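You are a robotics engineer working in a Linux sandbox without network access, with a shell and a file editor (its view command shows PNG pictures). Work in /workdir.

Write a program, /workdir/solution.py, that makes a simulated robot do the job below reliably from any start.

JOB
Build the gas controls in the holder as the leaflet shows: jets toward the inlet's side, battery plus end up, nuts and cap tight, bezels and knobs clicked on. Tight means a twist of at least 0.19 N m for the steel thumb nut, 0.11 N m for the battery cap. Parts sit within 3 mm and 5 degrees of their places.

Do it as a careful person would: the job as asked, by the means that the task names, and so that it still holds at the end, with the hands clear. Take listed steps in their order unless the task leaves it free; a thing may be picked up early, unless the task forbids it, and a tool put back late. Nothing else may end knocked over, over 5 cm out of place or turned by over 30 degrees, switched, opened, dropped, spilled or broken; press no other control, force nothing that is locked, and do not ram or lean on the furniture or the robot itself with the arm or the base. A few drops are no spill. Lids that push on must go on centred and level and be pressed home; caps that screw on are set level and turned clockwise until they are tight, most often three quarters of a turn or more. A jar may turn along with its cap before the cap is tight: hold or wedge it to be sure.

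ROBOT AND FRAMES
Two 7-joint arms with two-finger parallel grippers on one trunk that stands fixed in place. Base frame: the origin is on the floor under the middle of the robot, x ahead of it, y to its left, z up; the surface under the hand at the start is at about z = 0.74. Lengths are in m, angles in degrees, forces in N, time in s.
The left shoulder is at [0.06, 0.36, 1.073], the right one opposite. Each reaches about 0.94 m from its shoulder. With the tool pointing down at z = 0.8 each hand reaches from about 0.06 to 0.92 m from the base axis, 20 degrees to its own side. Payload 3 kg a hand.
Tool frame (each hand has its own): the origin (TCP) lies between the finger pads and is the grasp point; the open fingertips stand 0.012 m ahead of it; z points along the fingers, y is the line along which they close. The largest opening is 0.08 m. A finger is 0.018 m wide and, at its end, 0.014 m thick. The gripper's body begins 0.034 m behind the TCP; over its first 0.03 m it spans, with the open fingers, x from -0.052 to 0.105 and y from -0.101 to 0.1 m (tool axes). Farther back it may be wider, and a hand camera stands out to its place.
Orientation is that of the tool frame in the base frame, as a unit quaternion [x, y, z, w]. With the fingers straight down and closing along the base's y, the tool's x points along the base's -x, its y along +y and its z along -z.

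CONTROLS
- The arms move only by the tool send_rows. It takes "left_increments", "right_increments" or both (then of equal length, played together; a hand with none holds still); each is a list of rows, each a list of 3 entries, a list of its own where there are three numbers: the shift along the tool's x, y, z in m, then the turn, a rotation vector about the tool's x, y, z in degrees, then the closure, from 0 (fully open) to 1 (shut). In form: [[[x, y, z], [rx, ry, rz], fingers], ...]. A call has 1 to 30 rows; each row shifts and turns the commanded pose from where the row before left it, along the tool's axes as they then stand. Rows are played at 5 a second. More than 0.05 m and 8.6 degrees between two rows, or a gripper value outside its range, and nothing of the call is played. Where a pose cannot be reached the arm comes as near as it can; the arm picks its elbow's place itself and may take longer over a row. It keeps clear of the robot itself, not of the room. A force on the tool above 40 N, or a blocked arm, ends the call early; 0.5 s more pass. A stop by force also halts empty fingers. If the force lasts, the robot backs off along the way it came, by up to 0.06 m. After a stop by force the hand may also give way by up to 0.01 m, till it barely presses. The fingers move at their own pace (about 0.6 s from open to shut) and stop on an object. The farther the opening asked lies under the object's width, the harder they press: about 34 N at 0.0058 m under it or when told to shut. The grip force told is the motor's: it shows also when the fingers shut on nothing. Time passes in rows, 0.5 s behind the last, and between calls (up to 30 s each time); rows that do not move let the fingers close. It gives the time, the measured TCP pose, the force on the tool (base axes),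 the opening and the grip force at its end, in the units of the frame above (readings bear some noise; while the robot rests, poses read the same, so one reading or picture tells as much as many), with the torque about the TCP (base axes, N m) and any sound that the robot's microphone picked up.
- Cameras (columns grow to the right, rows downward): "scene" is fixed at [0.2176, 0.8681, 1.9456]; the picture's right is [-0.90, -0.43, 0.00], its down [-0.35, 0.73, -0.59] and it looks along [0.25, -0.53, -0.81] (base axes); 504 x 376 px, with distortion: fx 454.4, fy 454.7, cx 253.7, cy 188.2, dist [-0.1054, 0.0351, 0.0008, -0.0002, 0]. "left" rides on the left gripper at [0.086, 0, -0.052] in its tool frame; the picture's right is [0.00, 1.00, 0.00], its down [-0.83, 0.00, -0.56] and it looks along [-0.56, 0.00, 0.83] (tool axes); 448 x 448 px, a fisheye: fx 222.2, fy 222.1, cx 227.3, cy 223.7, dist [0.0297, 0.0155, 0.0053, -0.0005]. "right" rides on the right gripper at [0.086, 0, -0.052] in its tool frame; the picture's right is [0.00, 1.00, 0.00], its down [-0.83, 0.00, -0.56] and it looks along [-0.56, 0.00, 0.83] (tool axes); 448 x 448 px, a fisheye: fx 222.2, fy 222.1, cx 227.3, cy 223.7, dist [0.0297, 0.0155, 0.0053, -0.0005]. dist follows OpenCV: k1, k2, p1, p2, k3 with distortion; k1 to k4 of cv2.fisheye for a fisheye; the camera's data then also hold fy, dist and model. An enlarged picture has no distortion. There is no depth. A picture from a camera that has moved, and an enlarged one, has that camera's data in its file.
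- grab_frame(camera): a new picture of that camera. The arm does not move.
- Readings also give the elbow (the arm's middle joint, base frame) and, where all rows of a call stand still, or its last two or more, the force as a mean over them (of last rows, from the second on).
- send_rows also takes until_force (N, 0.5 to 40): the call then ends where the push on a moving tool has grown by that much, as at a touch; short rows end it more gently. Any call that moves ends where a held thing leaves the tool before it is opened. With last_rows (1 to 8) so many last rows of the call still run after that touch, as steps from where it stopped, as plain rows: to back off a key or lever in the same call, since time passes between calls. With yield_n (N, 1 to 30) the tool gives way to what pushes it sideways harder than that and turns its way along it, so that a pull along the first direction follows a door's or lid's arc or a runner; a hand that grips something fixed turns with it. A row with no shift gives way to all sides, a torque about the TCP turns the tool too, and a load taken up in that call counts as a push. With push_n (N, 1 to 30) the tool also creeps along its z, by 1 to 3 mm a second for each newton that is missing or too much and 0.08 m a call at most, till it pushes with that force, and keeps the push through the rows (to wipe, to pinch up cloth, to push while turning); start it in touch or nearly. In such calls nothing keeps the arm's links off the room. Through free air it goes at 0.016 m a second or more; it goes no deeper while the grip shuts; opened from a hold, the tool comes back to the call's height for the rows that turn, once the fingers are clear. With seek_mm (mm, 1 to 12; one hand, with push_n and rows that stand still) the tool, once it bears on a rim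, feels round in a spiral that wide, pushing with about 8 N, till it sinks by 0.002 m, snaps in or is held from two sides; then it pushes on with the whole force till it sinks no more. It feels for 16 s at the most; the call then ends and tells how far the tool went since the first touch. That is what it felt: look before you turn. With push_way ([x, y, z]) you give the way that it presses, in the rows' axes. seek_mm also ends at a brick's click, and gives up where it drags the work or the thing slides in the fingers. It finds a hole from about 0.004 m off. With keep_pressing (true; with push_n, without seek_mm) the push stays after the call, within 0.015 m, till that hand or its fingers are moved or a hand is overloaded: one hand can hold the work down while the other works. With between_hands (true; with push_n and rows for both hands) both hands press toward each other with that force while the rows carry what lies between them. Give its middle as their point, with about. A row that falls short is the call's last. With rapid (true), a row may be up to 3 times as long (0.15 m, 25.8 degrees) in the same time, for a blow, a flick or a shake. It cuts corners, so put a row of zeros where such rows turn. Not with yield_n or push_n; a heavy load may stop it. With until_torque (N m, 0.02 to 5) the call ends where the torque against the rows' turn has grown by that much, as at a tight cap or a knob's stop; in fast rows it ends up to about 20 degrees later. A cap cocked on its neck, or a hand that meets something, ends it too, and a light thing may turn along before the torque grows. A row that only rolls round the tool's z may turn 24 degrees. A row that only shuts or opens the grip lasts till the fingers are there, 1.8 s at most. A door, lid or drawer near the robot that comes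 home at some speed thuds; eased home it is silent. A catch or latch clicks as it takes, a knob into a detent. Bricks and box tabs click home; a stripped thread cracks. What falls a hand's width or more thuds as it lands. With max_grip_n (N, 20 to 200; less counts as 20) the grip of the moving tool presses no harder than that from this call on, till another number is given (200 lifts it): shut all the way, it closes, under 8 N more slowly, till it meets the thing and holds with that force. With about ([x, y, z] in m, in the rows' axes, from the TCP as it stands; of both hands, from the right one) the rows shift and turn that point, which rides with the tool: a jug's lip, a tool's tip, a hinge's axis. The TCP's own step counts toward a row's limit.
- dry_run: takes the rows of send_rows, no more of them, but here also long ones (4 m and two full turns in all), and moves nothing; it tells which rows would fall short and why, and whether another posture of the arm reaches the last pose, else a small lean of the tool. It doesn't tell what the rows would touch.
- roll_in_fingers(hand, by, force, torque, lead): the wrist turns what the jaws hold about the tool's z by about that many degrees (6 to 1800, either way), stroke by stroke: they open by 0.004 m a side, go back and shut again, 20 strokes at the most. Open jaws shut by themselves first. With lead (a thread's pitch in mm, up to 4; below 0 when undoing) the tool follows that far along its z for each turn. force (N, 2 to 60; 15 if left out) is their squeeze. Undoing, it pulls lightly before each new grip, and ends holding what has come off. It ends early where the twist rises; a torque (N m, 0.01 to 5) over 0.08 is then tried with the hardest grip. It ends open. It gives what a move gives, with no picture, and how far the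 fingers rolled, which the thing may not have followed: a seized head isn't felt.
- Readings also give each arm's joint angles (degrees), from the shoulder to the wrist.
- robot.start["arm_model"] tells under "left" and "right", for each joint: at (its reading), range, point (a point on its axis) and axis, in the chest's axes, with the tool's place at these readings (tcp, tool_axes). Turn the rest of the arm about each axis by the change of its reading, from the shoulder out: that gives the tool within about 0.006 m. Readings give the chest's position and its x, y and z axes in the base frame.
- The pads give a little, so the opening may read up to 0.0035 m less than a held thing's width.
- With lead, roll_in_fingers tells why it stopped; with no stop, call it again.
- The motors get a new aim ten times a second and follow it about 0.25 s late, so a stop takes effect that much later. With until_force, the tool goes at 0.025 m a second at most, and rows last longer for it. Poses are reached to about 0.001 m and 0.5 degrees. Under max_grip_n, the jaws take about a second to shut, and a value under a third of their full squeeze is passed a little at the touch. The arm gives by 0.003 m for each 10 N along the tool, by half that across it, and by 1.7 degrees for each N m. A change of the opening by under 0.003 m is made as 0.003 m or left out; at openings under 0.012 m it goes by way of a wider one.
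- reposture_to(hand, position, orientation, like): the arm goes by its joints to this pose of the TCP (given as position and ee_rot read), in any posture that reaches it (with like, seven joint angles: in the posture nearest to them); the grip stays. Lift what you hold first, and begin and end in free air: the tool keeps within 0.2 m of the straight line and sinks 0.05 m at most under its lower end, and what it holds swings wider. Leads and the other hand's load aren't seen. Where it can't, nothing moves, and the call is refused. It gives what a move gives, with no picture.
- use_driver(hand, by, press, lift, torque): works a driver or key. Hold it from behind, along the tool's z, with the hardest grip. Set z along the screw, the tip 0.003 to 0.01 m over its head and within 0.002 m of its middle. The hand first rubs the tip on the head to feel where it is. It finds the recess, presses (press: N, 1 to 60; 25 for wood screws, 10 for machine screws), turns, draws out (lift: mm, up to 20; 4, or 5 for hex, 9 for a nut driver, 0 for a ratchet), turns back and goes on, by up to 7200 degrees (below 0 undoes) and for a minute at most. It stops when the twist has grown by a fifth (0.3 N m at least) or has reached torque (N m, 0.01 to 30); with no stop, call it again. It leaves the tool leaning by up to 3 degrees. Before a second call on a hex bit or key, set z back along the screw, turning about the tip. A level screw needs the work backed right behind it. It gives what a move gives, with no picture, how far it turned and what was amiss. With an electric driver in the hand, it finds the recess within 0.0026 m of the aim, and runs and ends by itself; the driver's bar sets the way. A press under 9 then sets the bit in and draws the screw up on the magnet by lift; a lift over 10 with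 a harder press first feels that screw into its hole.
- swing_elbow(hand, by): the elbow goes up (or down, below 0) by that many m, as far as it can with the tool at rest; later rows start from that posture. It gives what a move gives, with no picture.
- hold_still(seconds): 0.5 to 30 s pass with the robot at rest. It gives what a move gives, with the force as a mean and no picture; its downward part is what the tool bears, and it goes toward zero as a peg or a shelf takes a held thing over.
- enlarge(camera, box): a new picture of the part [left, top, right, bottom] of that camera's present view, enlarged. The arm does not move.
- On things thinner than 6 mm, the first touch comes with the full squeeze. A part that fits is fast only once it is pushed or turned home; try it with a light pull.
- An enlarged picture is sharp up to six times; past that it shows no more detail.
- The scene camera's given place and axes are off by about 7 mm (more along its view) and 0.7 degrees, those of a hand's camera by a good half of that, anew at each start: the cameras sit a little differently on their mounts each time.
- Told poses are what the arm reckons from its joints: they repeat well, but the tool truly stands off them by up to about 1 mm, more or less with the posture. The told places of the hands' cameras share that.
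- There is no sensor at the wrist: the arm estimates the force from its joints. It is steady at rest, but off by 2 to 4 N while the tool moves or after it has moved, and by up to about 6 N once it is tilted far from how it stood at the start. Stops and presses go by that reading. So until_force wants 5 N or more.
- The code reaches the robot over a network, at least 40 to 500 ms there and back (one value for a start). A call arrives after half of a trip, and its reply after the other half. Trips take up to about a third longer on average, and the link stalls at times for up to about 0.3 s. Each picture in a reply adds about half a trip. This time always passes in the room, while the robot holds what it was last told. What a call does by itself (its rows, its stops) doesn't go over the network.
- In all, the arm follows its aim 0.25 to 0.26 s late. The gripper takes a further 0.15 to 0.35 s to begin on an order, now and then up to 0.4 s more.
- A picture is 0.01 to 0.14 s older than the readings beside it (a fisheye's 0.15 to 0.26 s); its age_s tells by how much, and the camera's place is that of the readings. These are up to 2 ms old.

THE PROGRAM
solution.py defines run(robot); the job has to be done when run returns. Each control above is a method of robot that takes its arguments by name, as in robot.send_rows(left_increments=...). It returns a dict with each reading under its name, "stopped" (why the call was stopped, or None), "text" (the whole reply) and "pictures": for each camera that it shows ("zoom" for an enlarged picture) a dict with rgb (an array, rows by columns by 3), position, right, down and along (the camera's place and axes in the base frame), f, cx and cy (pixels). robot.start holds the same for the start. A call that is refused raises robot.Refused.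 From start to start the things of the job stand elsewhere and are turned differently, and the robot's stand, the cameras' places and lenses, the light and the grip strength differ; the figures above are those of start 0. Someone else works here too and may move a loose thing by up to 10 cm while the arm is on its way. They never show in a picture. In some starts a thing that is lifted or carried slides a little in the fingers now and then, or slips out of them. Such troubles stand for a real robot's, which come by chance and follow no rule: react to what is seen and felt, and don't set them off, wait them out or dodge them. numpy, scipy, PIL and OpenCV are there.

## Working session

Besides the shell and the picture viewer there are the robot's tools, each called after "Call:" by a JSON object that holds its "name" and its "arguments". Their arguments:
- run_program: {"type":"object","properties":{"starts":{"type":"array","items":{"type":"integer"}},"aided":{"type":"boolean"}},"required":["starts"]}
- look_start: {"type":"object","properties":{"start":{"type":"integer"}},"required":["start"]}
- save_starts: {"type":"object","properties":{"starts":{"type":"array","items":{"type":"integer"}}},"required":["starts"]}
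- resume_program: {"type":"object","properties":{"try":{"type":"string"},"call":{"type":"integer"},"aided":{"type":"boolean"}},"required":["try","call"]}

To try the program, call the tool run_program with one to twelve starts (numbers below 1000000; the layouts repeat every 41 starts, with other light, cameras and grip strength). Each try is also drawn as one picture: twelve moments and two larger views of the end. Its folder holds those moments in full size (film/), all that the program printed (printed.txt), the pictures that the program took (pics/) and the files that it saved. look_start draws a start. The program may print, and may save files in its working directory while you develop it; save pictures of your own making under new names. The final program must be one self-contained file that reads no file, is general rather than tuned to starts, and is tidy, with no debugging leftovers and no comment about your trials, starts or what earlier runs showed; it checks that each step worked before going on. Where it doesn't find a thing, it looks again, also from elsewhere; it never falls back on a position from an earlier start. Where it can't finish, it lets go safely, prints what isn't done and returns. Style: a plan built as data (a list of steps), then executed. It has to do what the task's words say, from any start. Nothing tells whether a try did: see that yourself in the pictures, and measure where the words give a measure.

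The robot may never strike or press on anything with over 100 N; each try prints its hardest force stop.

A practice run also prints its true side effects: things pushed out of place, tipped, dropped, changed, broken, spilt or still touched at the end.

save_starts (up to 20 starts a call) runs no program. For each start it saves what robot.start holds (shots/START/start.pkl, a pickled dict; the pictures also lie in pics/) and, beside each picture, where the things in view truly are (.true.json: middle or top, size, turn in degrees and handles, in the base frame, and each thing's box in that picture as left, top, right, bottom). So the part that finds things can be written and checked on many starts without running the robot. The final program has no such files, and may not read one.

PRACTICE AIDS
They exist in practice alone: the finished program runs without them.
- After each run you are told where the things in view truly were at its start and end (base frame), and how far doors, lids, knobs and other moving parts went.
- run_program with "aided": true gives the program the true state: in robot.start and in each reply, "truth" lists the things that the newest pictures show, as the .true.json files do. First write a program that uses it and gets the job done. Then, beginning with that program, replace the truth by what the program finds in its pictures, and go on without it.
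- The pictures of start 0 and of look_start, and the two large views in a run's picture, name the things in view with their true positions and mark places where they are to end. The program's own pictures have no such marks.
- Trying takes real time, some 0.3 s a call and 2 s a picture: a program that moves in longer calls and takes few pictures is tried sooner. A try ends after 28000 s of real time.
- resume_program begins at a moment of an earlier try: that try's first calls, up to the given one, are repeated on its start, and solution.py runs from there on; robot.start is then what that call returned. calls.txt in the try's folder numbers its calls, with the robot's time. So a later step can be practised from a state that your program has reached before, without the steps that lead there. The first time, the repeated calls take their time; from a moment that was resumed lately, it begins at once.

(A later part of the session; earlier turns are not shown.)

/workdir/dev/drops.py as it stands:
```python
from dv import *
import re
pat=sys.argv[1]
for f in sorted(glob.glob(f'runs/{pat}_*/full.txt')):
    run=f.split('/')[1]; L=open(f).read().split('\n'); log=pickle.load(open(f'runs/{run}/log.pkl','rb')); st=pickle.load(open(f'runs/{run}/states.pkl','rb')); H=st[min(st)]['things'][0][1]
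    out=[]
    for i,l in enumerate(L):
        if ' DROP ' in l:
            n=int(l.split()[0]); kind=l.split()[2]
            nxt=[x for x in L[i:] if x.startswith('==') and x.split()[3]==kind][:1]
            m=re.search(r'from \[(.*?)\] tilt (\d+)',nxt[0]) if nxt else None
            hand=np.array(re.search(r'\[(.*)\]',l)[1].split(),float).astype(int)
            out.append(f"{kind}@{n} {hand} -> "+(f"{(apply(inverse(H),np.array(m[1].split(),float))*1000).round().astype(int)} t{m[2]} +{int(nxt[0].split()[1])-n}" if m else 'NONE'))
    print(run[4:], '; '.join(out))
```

Call:
{"name": "run_program", "arguments": {"starts": [42,46,51,61,70,45,60,64,47,53,65,68]}}

```text
start 42: the program ran to its end; ended at 3423 s after 1510 calls; force stops 0; side effects: none; picture: runs/035_start42/film.png
truly, at the start (base frame, m): gas manifold middle [0.803, 0.062, 0.774], turned -91.0 degrees; control strip middle [0.89, 0.069, 0.762], turned -95.0 degrees; gas valve middle [0.885, 0.43, 0.779], turned 42.0 degrees; gas valve middle [0.863, 0.336, 0.779], turned -54.0 degrees; gas valve middle [0.6, 0.254, 0.752], turned 144.0 degrees; white spacer middle [0.625, 0.402, 0.758], turned 126.0 degrees; white spacer middle [0.585, 0.292, 0.758], turned 18.0 degrees; teal battery middle [0.51, -0.323, 0.765], turned 56.0 degrees; black bezel middle [0.596, 0.076, 0.747], turned -109.0 degrees; small silver knob middle [0.674, 0.132, 0.765], turned -85.0 degrees; black bezel middle [0.594, -0.17, 0.747], turned -32.0 degrees; small silver knob middle [0.829, -0.182, 0.767], turned -62.0 degrees; black bezel middle [0.912, -0.277, 0.761], turned -134.0 degrees; small silver knob middle [0.604, -0.245, 0.753], turned 153.0 degrees; steel thumb nut middle [0.747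, 0.523, 0.761], turned 135.0 degrees; steel thumb nut middle [0.661, 0.49, 0.761], turned 29.0 degrees
truly, at the end (base frame, m): gas manifold middle [0.701, 0.088, 0.801], turned -90.0 degrees; control strip middle [0.689, 0.087, 0.827], turned -90.0 degrees; gas valve middle [0.702, 0.112, 0.812], turned -90.0 degrees; gas valve middle [0.702, 0.192, 0.812], turned -90.0 degrees; gas valve middle [0.702, 0.033, 0.812], turned -90.0 degrees; white spacer middle [0.689, 0.248, 0.805], turned -132.0 degrees; white spacer middle [0.689, -0.072, 0.805], turned -56.0 degrees; teal battery middle [0.689, -0.026, 0.835], turned 147.0 degrees; black bezel middle [0.689, 0.032, 0.828], turned 174.0 degrees; small silver knob middle [0.69, 0.192, 0.85], turned -90.0 degrees; black bezel middle [0.69, 0.192, 0.828], turned -47.0 degrees; small silver knob middle [0.69, 0.112, 0.85], turned -90.0 degrees; black bezel middle [0.689, 0.112, 0.828], turned 135.0 degrees; small silver knob middle [0.69, 0.033, 0.85], turned -91.0 degrees; steel thumb nut middle [0.689, -0.072, 0.833], turned 6.0 degrees; steel thumb nut middle [0.689, 0.248, 0.833], turned -101.0 degrees
FAILED cap
built 16 real 4353 565 strip: it does not go in; 1371 bezel 3: it slipped out of the right hand

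start 46: the program ran to its end; ended at 2673 s after 1043 calls; force stops 0; side effects: none; picture: runs/035_start46/film.png
truly, at the start (base frame, m): gas manifold middle [0.752, -0.002, 0.774], turned -90.0 degrees; control strip middle [0.824, -0.013, 0.762], turned -90.0 degrees; gas valve middle [0.568, 0.115, 0.752], turned 57.0 degrees; gas valve middle [0.675, 0.498, 0.779], turned -3.0 degrees; gas valve middle [0.54, 0.299, 0.779], turned 111.0 degrees; white spacer middle [0.85, 0.206, 0.758], turned -11.0 degrees; white spacer middle [0.575, 0.39, 0.758], turned -138.0 degrees; teal battery middle [0.696, -0.53, 0.765], turned -171.0 degrees; black bezel middle [0.858, -0.268, 0.747], turned -20.0 degrees; small silver knob middle [0.707, -0.474, 0.762], turned -158.0 degrees; black bezel middle [0.563, -0.345, 0.751], turned 55.0 degrees; small silver knob middle [0.715, -0.38, 0.767], turned -96.0 degrees; black bezel middle [0.589, -0.159, 0.75], turned -136.0 degrees; small silver knob middle [0.575, -0.479, 0.753], turned 26.0 degrees; steel thumb nut middle [0.729, 0.466, 0.747], turned -54.0 degrees; steel thumb nut middle [0.69, 0.148, 0.752], turned 87.0 degrees
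truly, at the end (base frame, m): gas manifold middle [0.651, -0.013, 0.801], turned -90.0 degrees; control strip middle [0.639, -0.013, 0.827], turned -90.0 degrees; gas valve middle [0.651, -0.068, 0.812], turned -91.0 degrees; gas valve middle [0.652, 0.092, 0.812], turned -90.0 degrees; gas valve middle [0.651, 0.012, 0.812], turned -90.0 degrees; white spacer middle [0.64, -0.173, 0.805], turned -76.0 degrees; white spacer middle [0.64, 0.147, 0.805], turned 132.0 degrees; teal battery middle [0.638, -0.127, 0.835], turned -66.0 degrees; black bezel middle [0.639, -0.068, 0.828], turned 49.0 degrees; small silver knob middle [0.639, -0.068, 0.85], turned -92.0 degrees; black bezel middle [0.639, 0.012, 0.828], turned 40.0 degrees; small silver knob middle [0.64, 0.092, 0.85], turned -91.0 degrees; black bezel middle [0.64, 0.092, 0.828], turned -139.0 degrees; small silver knob middle [0.639, 0.012, 0.85], turned -91.0 degrees; steel thumb nut middle [0.639, 0.147, 0.833], turned 171.0 degrees; steel thumb nut middle [0.639, -0.173, 0.833], turned 134.0 degrees
built 17 real 3239

start 51: the program ran to its end; ended at 2513 s after 954 calls; force stops 0; side effects: none; picture: runs/035_start51/film.png
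truly, at the start (base frame, m): gas manifold middle [0.691, 0.045, 0.774], turned -86.0 degrees; control strip middle [0.794, 0.019, 0.762], turned -93.0 degrees; gas valve middle [0.628, 0.515, 0.779], turned 171.0 degrees; gas valve middle [0.782, 0.255, 0.779], turned 120.0 degrees; gas valve middle [0.753, 0.515, 0.779], turned -43.0 degrees; white spacer middle [0.588, 0.491, 0.747], turned 167.0 degrees; white spacer middle [0.594, 0.127, 0.77], turned 155.0 degrees; teal battery middle [0.522, -0.361, 0.765], turned 99.0 degrees; black bezel middle [0.83, -0.274, 0.747], turned 96.0 degrees; small silver knob middle [0.585, 0.0, 0.765], turned -99.0 degrees; black bezel middle [0.716, -0.235, 0.761], turned 79.0 degrees; small silver knob middle [0.528, -0.089, 0.753], turned 145.0 degrees; black bezel middle [0.628, -0.181, 0.761], turned -154.0 degrees; small silver knob middle [0.736, -0.475, 0.753], turned 92.0 degrees; steel thumb nut middle [0.822, 0.342, 0.747], turned -49.0 degrees; steel thumb nut middle [0.769, 0.441, 0.747], turned 4.0 degrees
truly, at the end (base frame, m): gas manifold middle [0.601, 0.037, 0.801], turned -90.0 degrees; control strip middle [0.589, 0.037, 0.827], turned -90.0 degrees; gas valve middle [0.602, 0.062, 0.812], turned -90.0 degrees; gas valve middle [0.601, -0.018, 0.812], turned -90.0 degrees; gas valve middle [0.601, 0.143, 0.812], turned -90.0 degrees; white spacer middle [0.59, -0.123, 0.805], turned 4.0 degrees; white spacer middle [0.589, 0.198, 0.805], turned -163.0 degrees; black bezel middle [0.589, 0.062, 0.828], turned 130.0 degrees; small silver knob middle [0.589, 0.143, 0.85], turned -92.0 degrees; black bezel middle [0.59, 0.142, 0.828], turned 156.0 degrees; small silver knob middle [0.59, 0.062, 0.85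], turned -90.0 degrees; black bezel middle [0.589, -0.018, 0.828], turned -59.0 degrees; small silver knob middle [0.589, -0.018, 0.85], turned -92.0 degrees; steel thumb nut middle [0.589, 0.197, 0.833], turned -168.0 degrees; steel thumb nut middle [0.589, -0.123, 0.833], turned -126.0 degrees; battery cap middle [0.589, -0.077, 0.855], turned 151.0 degrees
built 17 real 3277

start 61: the program ran to its end; ended at 1760 s after 675 calls; force stops 0; side effects: none; picture: runs/035_start61/film.png
truly, at the start (base frame, m): gas manifold middle [0.734, 0.078, 0.774], turned -94.0 degrees; control strip middle [0.837, 0.089, 0.762], turned -88.0 degrees; gas valve middle [0.765, 0.427, 0.793], turned 139.0 degrees; gas valve middle [0.544, 0.184, 0.779], turned 148.0 degrees; gas valve middle [0.836, 0.551, 0.779], turned -55.0 degrees; white spacer middle [0.73, 0.334, 0.772], turned -43.0 degrees; white spacer middle [0.584, 0.432, 0.758], turned 156.0 degrees; teal battery middle [0.528, -0.097, 0.765], turned -171.0 degrees; black bezel middle [0.723, -0.146, 0.761], turned 114.0 degrees; small silver knob middle [0.883, -0.252, 0.753], turned -42.0 degrees; black bezel middle [0.536, -0.318, 0.747], turned 154.0 degrees; small silver knob middle [0.628, 0.06, 0.765], turned -59.0 degrees; black bezel middle [0.677, -0.392, 0.747], turned -92.0 degrees; small silver knob middle [0.805, -0.201, 0.767], turned -142.0 degrees; steel thumb nut middle [0.829, 0.466, 0.747], turned 126.0 degrees; steel thumb nut middle [0.846, 0.335, 0.747], turned -16.0 degrees
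truly, at the end (base frame, m): gas manifold middle [0.651, 0.087, 0.801], turned -90.0 degrees; control strip middle [0.639, 0.087, 0.827], turned -90.0 degrees; gas valve middle [0.652, 0.032, 0.812], turned -90.0 degrees; gas valve middle [0.652, 0.111, 0.812], turned -90.0 degrees; gas valve middle [0.651, 0.192, 0.812], turned -90.0 degrees; white spacer middle [0.64, 0.247, 0.805], turned -132.0 degrees; white spacer middle [0.638, -0.073, 0.805], turned 52.0 degrees; teal battery middle [0.638, -0.027, 0.835], turned -112.0 degrees; black bezel middle [0.639, 0.192, 0.828], turned -154.0 degrees; small silver knob middle [0.64, 0.032, 0.85], turned -90.0 degrees; black bezel middle [0.639, 0.112, 0.828], turned -116.0 degrees; small silver knob middle [0.64, 0.111, 0.85], turned -91.0 degrees; black bezel middle [0.638, 0.032, 0.828], turned 73.0 degrees; small silver knob middle [0.639, 0.192, 0.85], turned -91.0 degrees; steel thumb nut middle [0.639, -0.073, 0.833], turned 0.0 degrees; steel thumb nut middle [0.639, 0.247, 0.833], turned -123.0 degrees
built 17 real 2464

start 70: the program ran to its end; ended at 2060 s after 796 calls; force stops 0; side effects: none; picture: runs/035_start70/film.png
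truly, at the start (base frame, m): gas manifold middle [0.683, -0.018, 0.774], turned -85.0 degrees; control strip middle [0.791, -0.004, 0.762], turned -85.0 degrees; gas valve middle [0.798, 0.37, 0.771], turned -67.0 degrees; gas valve middle [0.546, 0.311, 0.779], turned -40.0 degrees; gas valve middle [0.5, -0.047, 0.779], turned -7.0 degrees; white spacer middle [0.599, 0.1, 0.759], turned 9.0 degrees; white spacer middle [0.716, 0.194, 0.758], turned -116.0 degrees; teal battery middle [0.498, -0.127, 0.765], turned -51.0 degrees; black bezel middle [0.736, -0.49, 0.747], turned 139.0 degrees; small silver knob middle [0.64, -0.502, 0.753], turned -56.0 degrees; black bezel middle [0.773, -0.281, 0.751], turned 166.0 degrees; small silver knob middle [0.812, -0.369, 0.753], turned -146.0 degrees; black bezel middle [0.505, -0.431, 0.747], turned -163.0 degrees; small silver knob middle [0.67, -0.343, 0.767], turned 140.0 degrees; steel thumb nut middle [0.603, 0.392, 0.761], turned -145.0 degrees; steel thumb nut middle [0.669, 0.445, 0.747], turned -144.0 degrees
truly, at the end (base frame, m): gas manifold middle [0.601, -0.013, 0.801], turned -90.0 degrees; control strip middle [0.589, -0.012, 0.827], turned -90.0 degrees; gas valve middle [0.601, -0.068, 0.812], turned -90.0 degrees; gas valve middle [0.602, 0.092, 0.812], turned -90.0 degrees; gas valve middle [0.602, 0.013, 0.812], turned -91.0 degrees; white spacer middle [0.589, -0.173, 0.805], turned -38.0 degrees; white spacer middle [0.59, 0.148, 0.805], turned 167.0 degrees; teal battery middle [0.589, -0.126, 0.835], turned -138.0 degrees; black bezel middle [0.589, 0.013, 0.828], turned -57.0 degrees; small silver knob middle [0.59, 0.013, 0.85], turned -90.0 degrees; black bezel middle [0.589,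 -0.067, 0.828], turned -65.0 degrees; small silver knob middle [0.59, 0.092, 0.85], turned -92.0 degrees; black bezel middle [0.59, 0.093, 0.828], turned -58.0 degrees; small silver knob middle [0.589, -0.068, 0.85], turned -91.0 degrees; steel thumb nut middle [0.589, 0.147, 0.833], turned 86.0 degrees; steel thumb nut middle [0.589, -0.173, 0.833], turned 23.0 degrees
built 17 real 2729

start 45: the program ran to its end; ended at 3258 s after 1347 calls; force stops 0; side effects: cf bezel0 on the floor; picture: runs/035_start45/film.png
truly, at the start (base frame, m): gas manifold middle [0.7, 0.182, 0.774], turned -88.0 degrees; control strip middle [0.791, 0.129, 0.762], turned -92.0 degrees; gas valve middle [0.617, 0.606, 0.779], turned -59.0 degrees; gas valve middle [0.595, 0.384, 0.793], turned 124.0 degrees; gas valve middle [0.741, 0.623, 0.779], turned -33.0 degrees; white spacer middle [0.731, 0.483, 0.772], turned -37.0 degrees; white spacer middle [0.821, 0.488, 0.758], turned 115.0 degrees; teal battery middle [0.65, -0.35, 0.765], turned -93.0 degrees; black bezel middle [0.59, -0.349, 0.747], turned -67.0 degrees; small silver knob middle [0.609, -0.085, 0.767], turned 176.0 degrees; black bezel middle [0.773, -0.155, 0.751], turned -47.0 degrees; small silver knob middle [0.588, 0.072, 0.765], turned -93.0 degrees; black bezel middle [0.759, -0.317, 0.756], turned 10.0 degrees; small silver knob middle [0.561, -0.183, 0.767], turned 15.0 degrees; steel thumb nut middle [0.528, 0.484, 0.747], turned 28.0 degrees; steel thumb nut middle [0.682, 0.614, 0.747], turned 176.0 degrees
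truly, at the end (base frame, m): gas manifold middle [0.601, 0.137, 0.801], turned -90.0 degrees; control strip middle [0.589, 0.137, 0.827], turned -90.0 degrees; gas valve middle [0.602, 0.242, 0.812], turned -91.0 degrees; gas valve middle [0.601, 0.082, 0.812], turned -91.0 degrees; gas valve middle [0.602, 0.162, 0.812], turned -90.0 degrees; white spacer middle [0.59, -0.023, 0.805], turned 1.0 degrees; white spacer middle [0.589, 0.297, 0.805], turned -160.0 degrees; teal battery middle [0.588, 0.023, 0.835], turned -6.0 degrees; small silver knob middle [0.59, 0.162, 0.85], turned -90.0 degrees; black bezel middle [0.589, 0.162, 0.828], turned 121.0 degrees; small silver knob middle [0.589, 0.082, 0.85], turned -90.0 degrees; black bezel middle [0.59, 0.242, 0.828], turned 152.0 degrees; small silver knob middle [0.59, 0.242, 0.85], turned -89.0 degrees; steel thumb nut middle [0.589, -0.023, 0.833], turned -99.0 degrees; steel thumb nut middle [0.589, 0.297, 0.833], turned 33.0 degrees; battery cap middle [0.588, 0.023, 0.855], turned -48.0 degrees
FAILED bezel 3
built 16 real 4706

start 60: the program ran to its end; ended at 2529 s after 923 calls; force stops 0; side effects: none; picture: runs/035_start60/film.png
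truly, at the start (base frame, m): gas manifold middle [0.644, -0.076, 0.774], turned -95.0 degrees; control strip middle [0.741, -0.077, 0.762], turned -90.0 degrees; gas valve middle [0.485, 0.237, 0.766], turned -85.0 degrees; gas valve middle [0.467, 0.203, 0.766], turned -130.0 degrees; gas valve middle [0.581, 0.244, 0.793], turned -4.0 degrees; white spacer middle [0.644, 0.432, 0.758], turned 123.0 degrees; white spacer middle [0.619, 0.249, 0.772], turned 30.0 degrees; teal battery middle [0.463, -0.096, 0.765], turned -66.0 degrees; black bezel middle [0.751, -0.449, 0.747], turned 75.0 degrees; small silver knob middle [0.728, -0.365, 0.76], turned 53.0 degrees; black bezel middle [0.607, -0.563, 0.747], turned 43.0 degrees; small silver knob middle [0.606, -0.464, 0.767], turned 122.0 degrees; black bezel middle [0.699, -0.529, 0.751], turned 73.0 degrees; small silver knob middle [0.447, -0.228, 0.753], turned -56.0 degrees; steel thumb nut middle [0.687, 0.397, 0.747], turned 169.0 degrees; steel thumb nut middle [0.731, 0.258, 0.747], turned -66.0 degrees
truly, at the end (base frame, m): gas manifold middle [0.551, -0.062, 0.801], turned -90.0 degrees; control strip middle [0.539, -0.063, 0.827], turned -90.0 degrees; gas valve middle [0.55, 0.042, 0.812], turned -91.0 degrees; gas valve middle [0.551, -0.117, 0.812], turned -90.0 degrees; gas valve middle [0.551, -0.038, 0.812], turned -90.0 degrees; white spacer middle [0.539, -0.222, 0.805], turned 32.0 degrees; white spacer middle [0.539, 0.097, 0.805], turned -47.0 degrees; teal battery middle [0.537, -0.177, 0.835], turned -157.0 degrees; black bezel middle [0.539, -0.038, 0.828], turned -91.0 degrees; small silver knob middle [0.539, -0.117, 0.85], turned -90.0 degrees; black bezel middle [0.539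, 0.042, 0.828], turned 165.0 degrees; small silver knob middle [0.538, 0.042, 0.85], turned -89.0 degrees; black bezel middle [0.538, -0.118, 0.828], turned -107.0 degrees; small silver knob middle [0.539, -0.038, 0.85], turned -91.0 degrees; steel thumb nut middle [0.539, -0.222, 0.833], turned 118.0 degrees; steel thumb nut middle [0.539, 0.098, 0.833], turned 174.0 degrees
built 17 real 3121 286 valve 3: the right hand did not get there (out of reach); 296 valve 3: the valve has to be taken another way; 353 valve 3: the right hand did not get there (out of reach); 359 valve 3: the right hand did not get there (out of reach)

start 64: the program ran to its end; ended at 2192 s after 838 calls; force stops 0; side effects: none; picture: runs/035_start64/film.png
truly, at the start (base frame, m): gas manifold middle [0.632, -0.067, 0.774], turned -96.0 degrees; control strip middle [0.719, -0.045, 0.762], turned -91.0 degrees; gas valve middle [0.788, 0.319, 0.752], turned 0.0 degrees; gas valve middle [0.558, 0.36, 0.793], turned -74.0 degrees; gas valve middle [0.544, 0.274, 0.793], turned 69.0 degrees; white spacer middle [0.541, 0.064, 0.77], turned 155.0 degrees; white spacer middle [0.463, 0.299, 0.758], turned 128.0 degrees; teal battery middle [0.389, -0.555, 0.765], turned 127.0 degrees; black bezel middle [0.442, -0.305, 0.747], turned -8.0 degrees; small silver knob middle [0.68, -0.556, 0.753], turned 92.0 degrees; black bezel middle [0.678, -0.377, 0.761], turned -112.0 degrees; small silver knob middle [0.726, -0.285, 0.76], turned 56.0 degrees; black bezel middle [0.769, -0.445, 0.747], turned 157.0 degrees; small silver knob middle [0.541, -0.148, 0.765], turned -123.0 degrees; steel thumb nut middle [0.449, 0.231, 0.747], turned -78.0 degrees; steel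 thumb nut middle [0.472, -0.071, 0.747], turned -67.0 degrees
truly, at the end (base frame, m): gas manifold middle [0.551, -0.063, 0.801], turned -90.0 degrees; control strip middle [0.539, -0.063, 0.827], turned -90.0 degrees; gas valve middle [0.551, -0.118, 0.812], turned -90.0 degrees; gas valve middle [0.552, 0.042, 0.812], turned -90.0 degrees; gas valve middle [0.551, -0.038, 0.812], turned -90.0 degrees; white spacer middle [0.54, -0.222, 0.805], turned 172.0 degrees; white spacer middle [0.539, 0.098, 0.805], turned 160.0 degrees; black bezel middle [0.539, -0.118, 0.828], turned -23.0 degrees; small silver knob middle [0.539, -0.038, 0.85], turned -89.0 degrees; black bezel middle [0.539, 0.042, 0.828], turned -21.0 degrees; small silver knob middle [0.539, -0.118, 0.85], turned -91.0 degrees; black bezel middle [0.539, -0.038, 0.828], turned -168.0 degrees; small silver knob middle [0.54, 0.042, 0.85], turned -92.0 degrees; steel thumb nut middle [0.539, 0.097, 0.833], turned -73.0 degrees; steel thumb nut middle [0.539, -0.223, 0.833], turned 85.0 degrees; battery cap middle [0.539, -0.177, 0.855], turned 39.0 degrees
built 17 real 2950

start 47: the program ran to its end; ended at 2608 s after 1077 calls; force stops 0; side effects: none; picture: runs/035_start47/film.png
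truly, at the start (base frame, m): gas manifold middle [0.737, 0.029, 0.774], turned -96.0 degrees; control strip middle [0.835, 0.061, 0.762], turned -93.0 degrees; gas valve middle [0.782, 0.211, 0.766], turned 17.0 degrees; gas valve middle [0.727, 0.354, 0.793], turned 126.0 degrees; gas valve middle [0.551, 0.467, 0.752], turned 177.0 degrees; white spacer middle [0.562, 0.314, 0.758], turned -177.0 degrees; white spacer middle [0.587, 0.356, 0.747], turned 91.0 degrees; teal battery middle [0.56, -0.021, 0.765], turned -21.0 degrees; black bezel middle [0.597, -0.252, 0.761], turned 54.0 degrees; small silver knob middle [0.737, -0.214, 0.767], turned -58.0 degrees; black bezel middle [0.627, -0.052, 0.759], turned -140.0 degrees; small silver knob middle [0.698, -0.467, 0.753], turned -85.0 degrees; black bezel middle [0.532, -0.384, 0.747], turned 87.0 degrees; small silver knob middle [0.803, -0.206, 0.76], turned -170.0 degrees; steel thumb nut middle [0.813, 0.506, 0.747], turned 155.0 degrees; steel thumb nut middle [0.652, 0.252, 0.752], turned -10.0 degrees
truly, at the end (base frame, m): gas manifold middle [0.651, 0.036, 0.801], turned -90.0 degrees; control strip middle [0.639, 0.037, 0.827], turned -90.0 degrees; gas valve middle [0.652, -0.019, 0.812], turned -90.0 degrees; gas valve middle [0.652, 0.142, 0.812], turned -90.0 degrees; gas valve middle [0.651, 0.061, 0.812], turned -90.0 degrees; white spacer middle [0.639, 0.196, 0.805], turned 92.0 degrees; white spacer middle [0.64, -0.123, 0.805], turned 3.0 degrees; teal battery middle [0.638, -0.077, 0.835], turned 55.0 degrees; black bezel middle [0.639, -0.018, 0.828], turned 174.0 degrees; small silver knob middle [0.64, 0.142, 0.85], turned -90.0 degrees; black bezel middle [0.639, 0.062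, 0.828], turned -79.0 degrees; small silver knob middle [0.639, 0.061, 0.85], turned -91.0 degrees; black bezel middle [0.64, 0.142, 0.828], turned 177.0 degrees; small silver knob middle [0.64, -0.019, 0.85], turned -91.0 degrees; steel thumb nut middle [0.639, 0.196, 0.833], turned 19.0 degrees; steel thumb nut middle [0.639, -0.124, 0.833], turned 85.0 degrees
built 17 real 3461 374 valve 3: it slipped out of the left hand; 587 nut 1: it slipped out of the left hand; 845 bezel 3: the nut is not where it was; 915 knob 1: it slipped out of the right hand; 966 knob 2: the knob is not where it was; 1035 knob 3: it slipped out of the right hand

start 53: the program ran to its end; ended at 2358 s after 974 calls; force stops 0; side effects: none; picture: runs/035_start53/film.png
truly, at the start (base frame, m): gas manifold middle [0.655, 0.06, 0.774], turned -91.0 degrees; control strip middle [0.752, 0.083, 0.762], turned -90.0 degrees; gas valve middle [0.674, 0.561, 0.779], turned -69.0 degrees; gas valve middle [0.734, 0.512, 0.779], turned -178.0 degrees; gas valve middle [0.449, 0.331, 0.779], turned 71.0 degrees; white spacer middle [0.598, 0.283, 0.747], turned 90.0 degrees; white spacer middle [0.783, 0.366, 0.758], turned 163.0 degrees; teal battery middle [0.373, -0.265, 0.765], turned -175.0 degrees; black bezel middle [0.49, -0.183, 0.751], turned 25.0 degrees; small silver knob middle [0.51, 0.047, 0.765], turned -55.0 degrees; black bezel middle [0.649, -0.328, 0.761], turned 132.0 degrees; small silver knob middle [0.569, -0.176, 0.767], turned -19.0 degrees; black bezel middle [0.437, -0.074, 0.747], turned -92.0 degrees; small silver knob middle [0.766, -0.183, 0.753], turned 74.0 degrees; steel thumb nut middle [0.555, 0.555, 0.747], turned 58.0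 degrees; steel thumb nut middle [0.595, 0.08, 0.752], turned -102.0 degrees
truly, at the end (base frame, m): gas manifold middle [0.551, 0.087, 0.801], turned -90.0 degrees; control strip middle [0.538, 0.087, 0.827], turned -90.0 degrees; gas valve middle [0.551, 0.192, 0.812], turned -90.0 degrees; gas valve middle [0.551, 0.112, 0.812], turned -90.0 degrees; gas valve middle [0.551, 0.032, 0.812], turned -90.0 degrees; white spacer middle [0.539, -0.073, 0.805], turned 46.0 degrees; white spacer middle [0.539, 0.247, 0.805], turned 73.0 degrees; teal battery middle [0.539, -0.027, 0.835], turned 155.0 degrees; black bezel middle [0.538, 0.032, 0.828], turned -135.0 degrees; small silver knob middle [0.539, 0.192, 0.85], turned -91.0 degrees; black bezel middle [0.539, 0.192, 0.828], turned -132.0 degrees; small silver knob middle [0.539, 0.112, 0.85], turned -89.0 degrees; black bezel middle [0.539, 0.112, 0.828], turned -32.0 degrees; small silver knob middle [0.539, 0.032, 0.85], turned -89.0 degrees; steel thumb nut middle [0.539, 0.247, 0.833], turned 73.0 degrees; steel thumb nut middle [0.539, -0.073, 0.833], turned 174.0 degrees
built 17 real 3044 398 spacer 2: the spacer is not in the fingers as it was

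start 65: the program ran to its end; ended at 3155 s after 1285 calls; force stops 0; side effects: none; picture: runs/035_start65/film.png
truly, at the start (base frame, m): gas manifold middle [0.695, -0.06, 0.774], turned 89.0 degrees; control strip middle [0.779, -0.071, 0.762], turned -92.0 degrees; gas valve middle [0.533, 0.299, 0.779], turned -159.0 degrees; gas valve middle [0.598, 0.413, 0.779], turned 39.0 degrees; gas valve middle [0.692, 0.132, 0.752], turned 113.0 degrees; white spacer middle [0.725, 0.136, 0.758], turned -163.0 degrees; white spacer middle [0.548, 0.406, 0.758], turned 64.0 degrees; teal battery middle [0.794, -0.427, 0.765], turned -136.0 degrees; black bezel middle [0.54, -0.15, 0.75], turned -44.0 degrees; small silver knob middle [0.666, -0.077, 0.759], turned -83.0 degrees; black bezel middle [0.775, -0.303, 0.751], turned 120.0 degrees; small silver knob middle [0.669, -0.44, 0.767], turned 156.0 degrees; black bezel middle [0.534, -0.47, 0.751], turned -108.0 degrees; small silver knob middle [0.531, -0.546, 0.753], turned -179.0 degrees; steel thumb nut middle [0.766, 0.373, 0.752], turned 94.0 degrees; steel thumb nut middle [0.541, 0.052, 0.747], turned -132.0 degrees
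truly, at the end (base frame, m): gas manifold middle [0.601, -0.064, 0.801], turned -90.0 degrees; control strip middle [0.589, -0.064, 0.827], turned -90.0 degrees; gas valve middle [0.602, 0.042, 0.812], turned -90.0 degrees; gas valve middle [0.602, -0.119, 0.812], turned -90.0 degrees; gas valve middle [0.601, -0.039, 0.812], turned -89.0 degrees; white spacer middle [0.589, 0.096, 0.805], turned 152.0 degrees; white spacer middle [0.589, -0.223, 0.805], turned -16.0 degrees; teal battery middle [0.589, -0.177, 0.835], turned -44.0 degrees; black bezel middle [0.589, 0.041, 0.828], turned -37.0 degrees; small silver knob middle [0.59, -0.119, 0.85], turned -92.0 degrees; black bezel middle [0.589, -0.039, 0.828], turned -151.0 degrees; small silver knob middle [0.589, -0.039, 0.85], turned -91.0 degrees; black bezel middle [0.589, -0.119, 0.828], turned -17.0 degrees; small silver knob middle [0.59, 0.042, 0.85], turned -91.0 degrees; steel thumb nut middle [0.589, -0.224, 0.833], turned 44.0 degrees; steel thumb nut middle [0.589, 0.096, 0.833], turned -70.0 degrees
built 17 real 4182 301 valve 2: it slipped out of the left hand; 438 valve 3: it slipped out of the left hand; 455 valve 3: the left hand did not get there (out of reach); 605 strip: it slipped out of the right hand; 832 cap: it slipped out of the left hand; 933 bezel 1: it slipped out of the left hand

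start 68: the program ran to its end; ended at 2583 s after 1015 calls; force stops 0; side effects: none; picture: runs/035_start68/film.png
truly, at the start (base frame, m): gas manifold middle [0.535, 0.16, 0.774], turned 99.0 degrees; control strip middle [0.876, 0.053, 0.762], turned -88.0 degrees; gas valve middle [0.776, 0.247, 0.779], turned 102.0 degrees; gas valve middle [0.813, 0.579, 0.779], turned 35.0 degrees; gas valve middle [0.938, 0.336, 0.779], turned -178.0 degrees; white spacer middle [0.644, 0.231, 0.758], turned -38.0 degrees; white spacer middle [0.805, 0.353, 0.772], turned -110.0 degrees; teal battery middle [0.77, -0.122, 0.765], turned -49.0 degrees; black bezel middle [0.75, -0.368, 0.761], turned 120.0 degrees; small silver knob middle [0.79, -0.05, 0.753], turned 60.0 degrees; black bezel middle [0.64, -0.052, 0.75], turned -32.0 degrees; small silver knob middle [0.926, -0.241, 0.753], turned -150.0 degrees; black bezel middle [0.584, -0.253, 0.747], turned -44.0 degrees; small silver knob middle [0.667, -0.366, 0.767], turned 143.0 degrees; steel thumb nut middle [0.613, 0.499, 0.747], turned -47.0 degrees; steel thumb nut middle [0.742, 0.067, 0.747], turned -178.0 degrees
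truly, at the end (base frame, m): gas manifold middle [0.701, 0.088, 0.801], turned -90.0 degrees; control strip middle [0.688, 0.087, 0.827], turned -90.0 degrees; gas valve middle [0.701, 0.193, 0.812], turned -90.0 degrees; gas valve middle [0.702, 0.033, 0.812], turned -90.0 degrees; white spacer middle [0.689, -0.073, 0.805], turned 45.0 degrees; white spacer middle [0.689, 0.248, 0.805], turned 98.0 degrees; teal battery middle [0.687, -0.027, 0.835], turned -36.0 degrees; black bezel middle [0.688, 0.112, 0.828], turned -150.0 degrees; small silver knob middle [0.689, 0.193, 0.85], turned -91.0 degrees; black bezel middle [0.688, 0.192, 0.828], turned -52.0 degrees; small silver knob middle [0.69, 0.033, 0.85], turned -91.0 degrees; black bezel middle [0.688, 0.032, 0.828], turned 51.0 degrees; small silver knob middle [0.69, 0.113, 0.85], turned -91.0 degrees; steel thumb nut middle [0.689, 0.248, 0.833], turned -180.0 degrees; steel thumb nut middle [0.689, -0.072, 0.833], turned 59.0 degrees; battery cap middle [0.688, -0.027, 0.855], turned -4.0 degrees
built 17 real 3500 133 manifold: it slipped out of the left hand; 806 bezel 2: it slipped out of the right hand; 974 knob 3: it slipped out of the right hand
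```

```bash
cd /workdir; ./py dev/drops.py 035; grep -n -E "DROP|TROUBLE|^cap|^bezel 3|^strip" runs/035_start42/full.txt | cut -c1-200; grep -n -E "DROP|TROUBLE" runs/035_start45/full.txt | cut -c1-200
```

```text
start42 strip@437 [116  -1 141] -> [ 12 162  23] t0 +84; cap@727 [112  -1 151] -> NONE; bezel@1206 [-105    0  136] -> [257 -95   8] t0 +10; bezel@1332 [ 105 -146  228] -> [  46 -264    8] t180 +12
start45 spacer@306 [160   1 143] -> [87 59  9] t90 +38; bezel@589 [-104    2  141] -> [454 170  16] t36 +108; knob@1198 [-106    1  154] -> [320 -28  28] t0 +10
start46 valve@253 [  98 -219   88] -> [  29 -165   12] t90 +11; spacer@388 [161  -1 146] -> [ 156 -123    8] t89 +14; cap@690 [ -40 -155   49] -> [ -43 -184   13] t0 +8; bezel@797 [-25   0 138] -> [333 -75  11] t20 +10
start47 bezel@134 [ 140 -210   49] -> [289 -43  23] t0 +598; valve@276 [-25 -88 158] -> [-431  -88   15] t90 +12; bezel@748 [109 -82 132] -> [ 422 -107    9] t0 +6
start51 valve@288 [-25  -2 129] -> [ -36 -106   38] t0 +10; bezel@660 [-24  -1 140] -> [ 5 19 93] t0 +66
start53 nut@492 [-160    1  140] -> [-215   -4   13] t51 +10; nut@613 [144 -20 137] -> [137 -69   8] t0 +12; bezel@814 [ 83  -9 158] -> [ 155 -270    7] t0 +24
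start60 valve@167 [-104    0  130] -> [-300  -52   28] t90 +11; valve@311 [-228 -186   88] -> [-173  -45   28] t88 +12; strip@527 [119  64 174] -> [ 12 140  23] t0 +7; bezel@757 [112  70 132] -> [186 109   8] t0 +6
start61 
start64 valve@291 [ -61 -161   97] -> [ -72 -151   38] t0 +9; bezel@608 [-23   0 138] -> [-4 16 92] t0 +56
start65 valve@185 [-139 -171  157] -> [-363  -54   38] t0 +74; valve@379 [-117   31  163] -> [-138   99   11] t91 +28; cap@809 [116   0 153] -> [ 132 -110   14] t180 +10; knob@1093 [-72   3 158] -> [483 -59  14] t0 +72; knob@1241 [ 106 -202   48] -> [  90 -176   14] t0 +6
start68 nut@155 [ 205 -181  118] -> [-411  -73    9] t0 +374; spacer@372 [148 -20 150] -> [ 84 -59   8] t91 +13; battery@613 [113  -1 181] -> [133  17 111] t0 +72
start70 bezel@622 [ 56  -1 139] -> [  21 -170    9] t180 +14
3:strip [0.8894 0.0676 0.7616] tilt 0 yaw -96
19:cap [ 0.7386 -0.0344  0.7583] tilt 29 yaw -1
125:437 DROP strip [116.  -1. 141.]
126:437 TROUBLE ['advance', 'fit_in', '<genexpr>', 'insert', 'travel', 'moved']
127:strip: test drop
146:565 TROUBLE ['advance', 'fit_in']
147:strip: it does not go in
201:727 DROP cap [112.  -1. 151.]
202:727 TROUBLE ['advance', 'fit_in', '<genexpr>', 'insert', 'travel', 'moved']
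203:cap: test drop
212:cap: no cap was found
218:1206 DROP bezel [-105.   -0.  136.]
219:1206 TROUBLE ['advance', 'fit_in', '<genexpr>', 'insert', 'travel', 'moved']
255:1332 DROP bezel [ 105. -146.  228.]
256:1332 TROUBLE ['advance', '<genexpr>', 'relocate', 'turn_over', 'travel', 'moved']
257:bezel 3: test drop
263:1371 TROUBLE ['advance', '<genexpr>', 'relocate', 'turn_over', 'put_down', 'travel', 'moved', 'move']
264:bezel 3: it slipped out of the right hand
90:306 DROP spacer [160.   1. 143.]
91:306 TROUBLE ['advance', 'fit_in', '<genexpr>', 'insert', 'travel', 'moved']
182:589 DROP bezel [-104.    2.  141.]
183:589 TROUBLE ['advance', 'fit_in', '<genexpr>', 'insert', 'travel', 'moved']
218:1198 DROP knob [-106.    1.  154.]
219:1198 TROUBLE ['advance', 'fit_in', '<genexpr>', 'insert', 'travel', 'moved']
```

View /workdir/runs/035_start42/film.png

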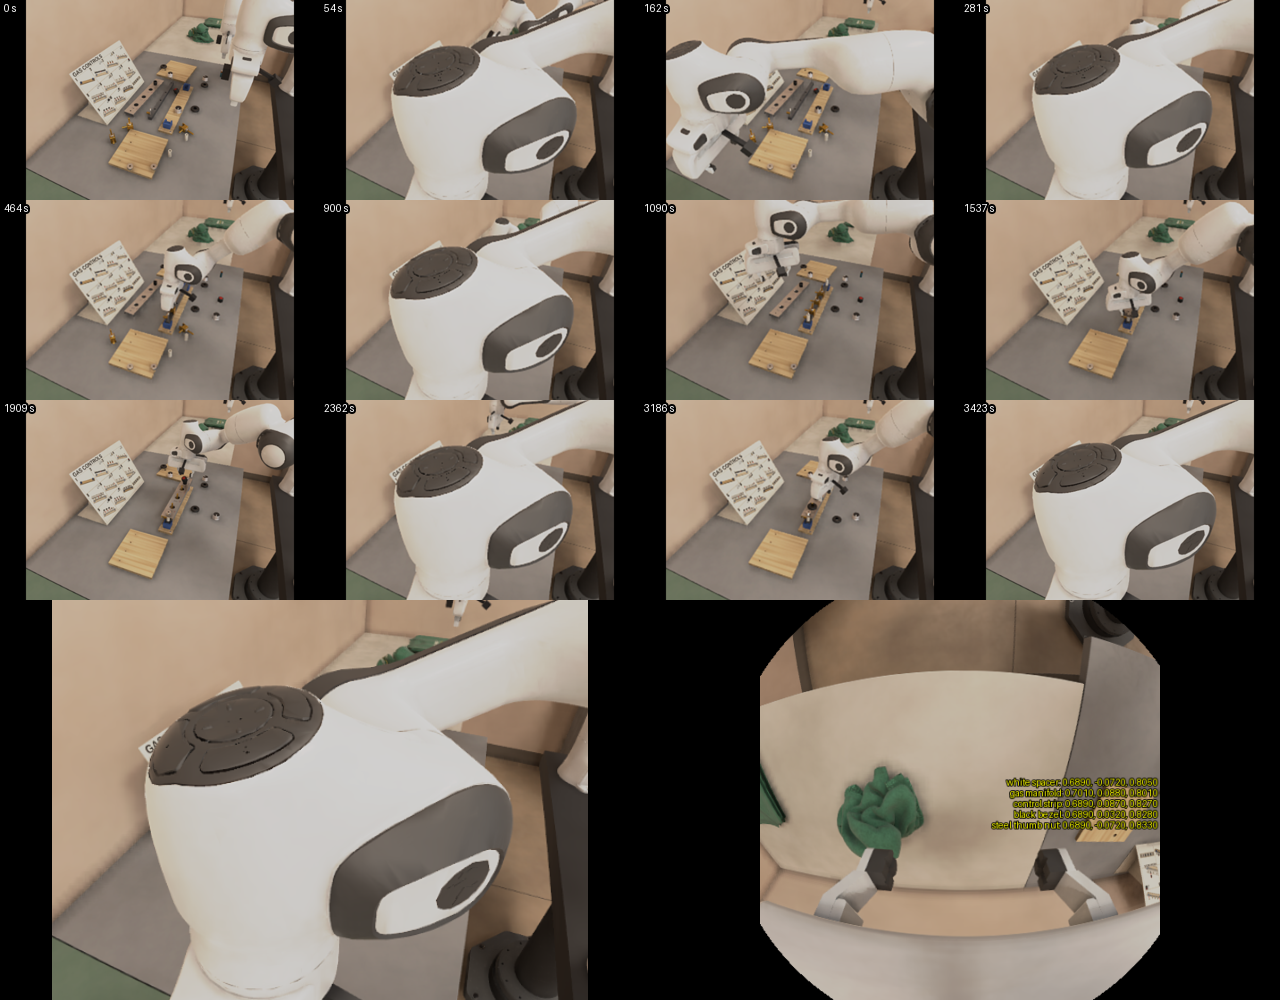

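```bash
cd /workdir && sed -n 195,218p runs/035_start42/full.txt | cut -c1-180; cat dev/pv.py; ls runs/035_start42/pics | sed -n '1,5p'; ls runs/035_start42/pics | awk -F_ '$1>=725 && $1<=760' | tr '\n' ' '
```

```text
708 placed battery [-0.41 -0.34  2.02] mm [  0.  -0. 180.] deg
MARK 708 t 2601
== 708 fit cap left cost 1.5 from [ 0.478 -0.054  0.753] tilt 0 hold [ 0.  0. 15.] slant 0.0 yaw -46 lean 0 -> [ 0.688 -0.028  0.856] yaw -90 lean 0
715 aim [-0.54 -0.09  0.78] mm [0. 0. 0.] deg sup 0.64
719 measure cap [ 0.4784 -0.0533  0.7529] tilt 0.2 sup 0.79 like 0.99 [ 0.63  0.29 -0.05] mm [-0.03 -0.17  0.1 ] deg
723 grasp left err [-0.1  -0.09 -0.27] mm [-0.04 -0.11  0.18] deg
727 DROP cap [112.  -1. 151.]
727 TROUBLE ['advance', 'fit_in', '<genexpr>', 'insert', 'travel', 'moved']
cap: test drop
733 measure cap [ 0.6907 -0.0226  0.8577] tilt 19.5 sup 0.30 like 0.86 [  1.88   0.12 -30.79] mm [-12.79 -15.42 -41.55] deg
795 top cap [108.   3. 118.] tilt 30 sup 0.66 like 0.99 False cl -5.3
890 top cap [108.   3. 118.] tilt 30 sup 0.67 like 0.99 False cl -5.4
1002 top cap [108.   3. 117.] tilt 30 sup 0.66 like 1.00 False cl -5.6
1002 top cap [108.   3. 117.] tilt 30 sup 0.66 like 0.99 False cl -5.8
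1150 top cap [108.   3. 118.] tilt 30 sup 0.66 like 0.99 False cl -5.0
1150 top cap [108.   3. 118.] tilt 29 sup 0.65 like 1.00 False cl -5.0
1190 top cap [119.  35. 134.] tilt 83 sup 0.72 like 0.80 False cl 13.6
cap: no cap was found
MARK 1190 t 3675
== 1190 fit bezel 1 left cost 4.7 from [0.596 0.076 0.747] tilt 0 hold [ 0.   0.  16.5] slant 0.0 yaw -14 lean 0 -> [0.688 0.192 0.837] yaw -90 lean 0
1194 aim [0.13 1.18 0.42] mm [0. 0. 0.] deg sup 0.78
1198 measure bezel [0.5961 0.0758 0.7473] tilt 0.8 sup 0.56 like 1.00 [-0.11  0.18 -0.13] mm [-0.71 -0.3  -0.14] deg
1202 grasp left err [-0.44  0.29 -0.11] mm [ 0.24  0.09 -0.45] deg
1206 DROP bezel [-105.   -0.  136.]
"""pv RUN:start n n n ... -> v/a.png (enlarge pictures at/after these calls)"""
from dv import *
ims=[]
for a in sys.argv[1:]:
    if ':' in a: r,s=a.split(':'); run=f'{int(r):03d}_start{s}'; logview(run,5) if 0 else None; log=pickle.load(open(f'runs/{run}/log.pkl','rb')); continue
    lo,_,hi=a.partition('-')
    ns=[n for n in range(int(lo),int(hi)+1) if log[n][0]=='enlarge'] if hi else [next(n for n in range(int(lo),len(log)) if log[n][0]=='enlarge')]
    for n in ns: ims.append(label(Rec.unpack(log[n][2])['pictures']['zoom']['rgb'][:,:,::-1].copy(),f'{run[4:]} {n}'))
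ims=[cv2.resize(i,(448,448)) for i in ims]
c=min(4,len(ims)); ims+=[ims[0]*0]*(-len(ims)%c)
cv2.imwrite('v/a.png',np.vstack([np.hstack(ims[i:i+c]) for i in range(0,len(ims),c)]))
000_left.json
000_left.png
000_right.json
000_right.png
000_scene.json
742_zoom.json 742_zoom.png 744_zoom.json 744_zoom.png 746_zoom.json 746_zoom.png 748_zoom.json 748_zoom.png 756_zoom.json 756_zoom.png 
```

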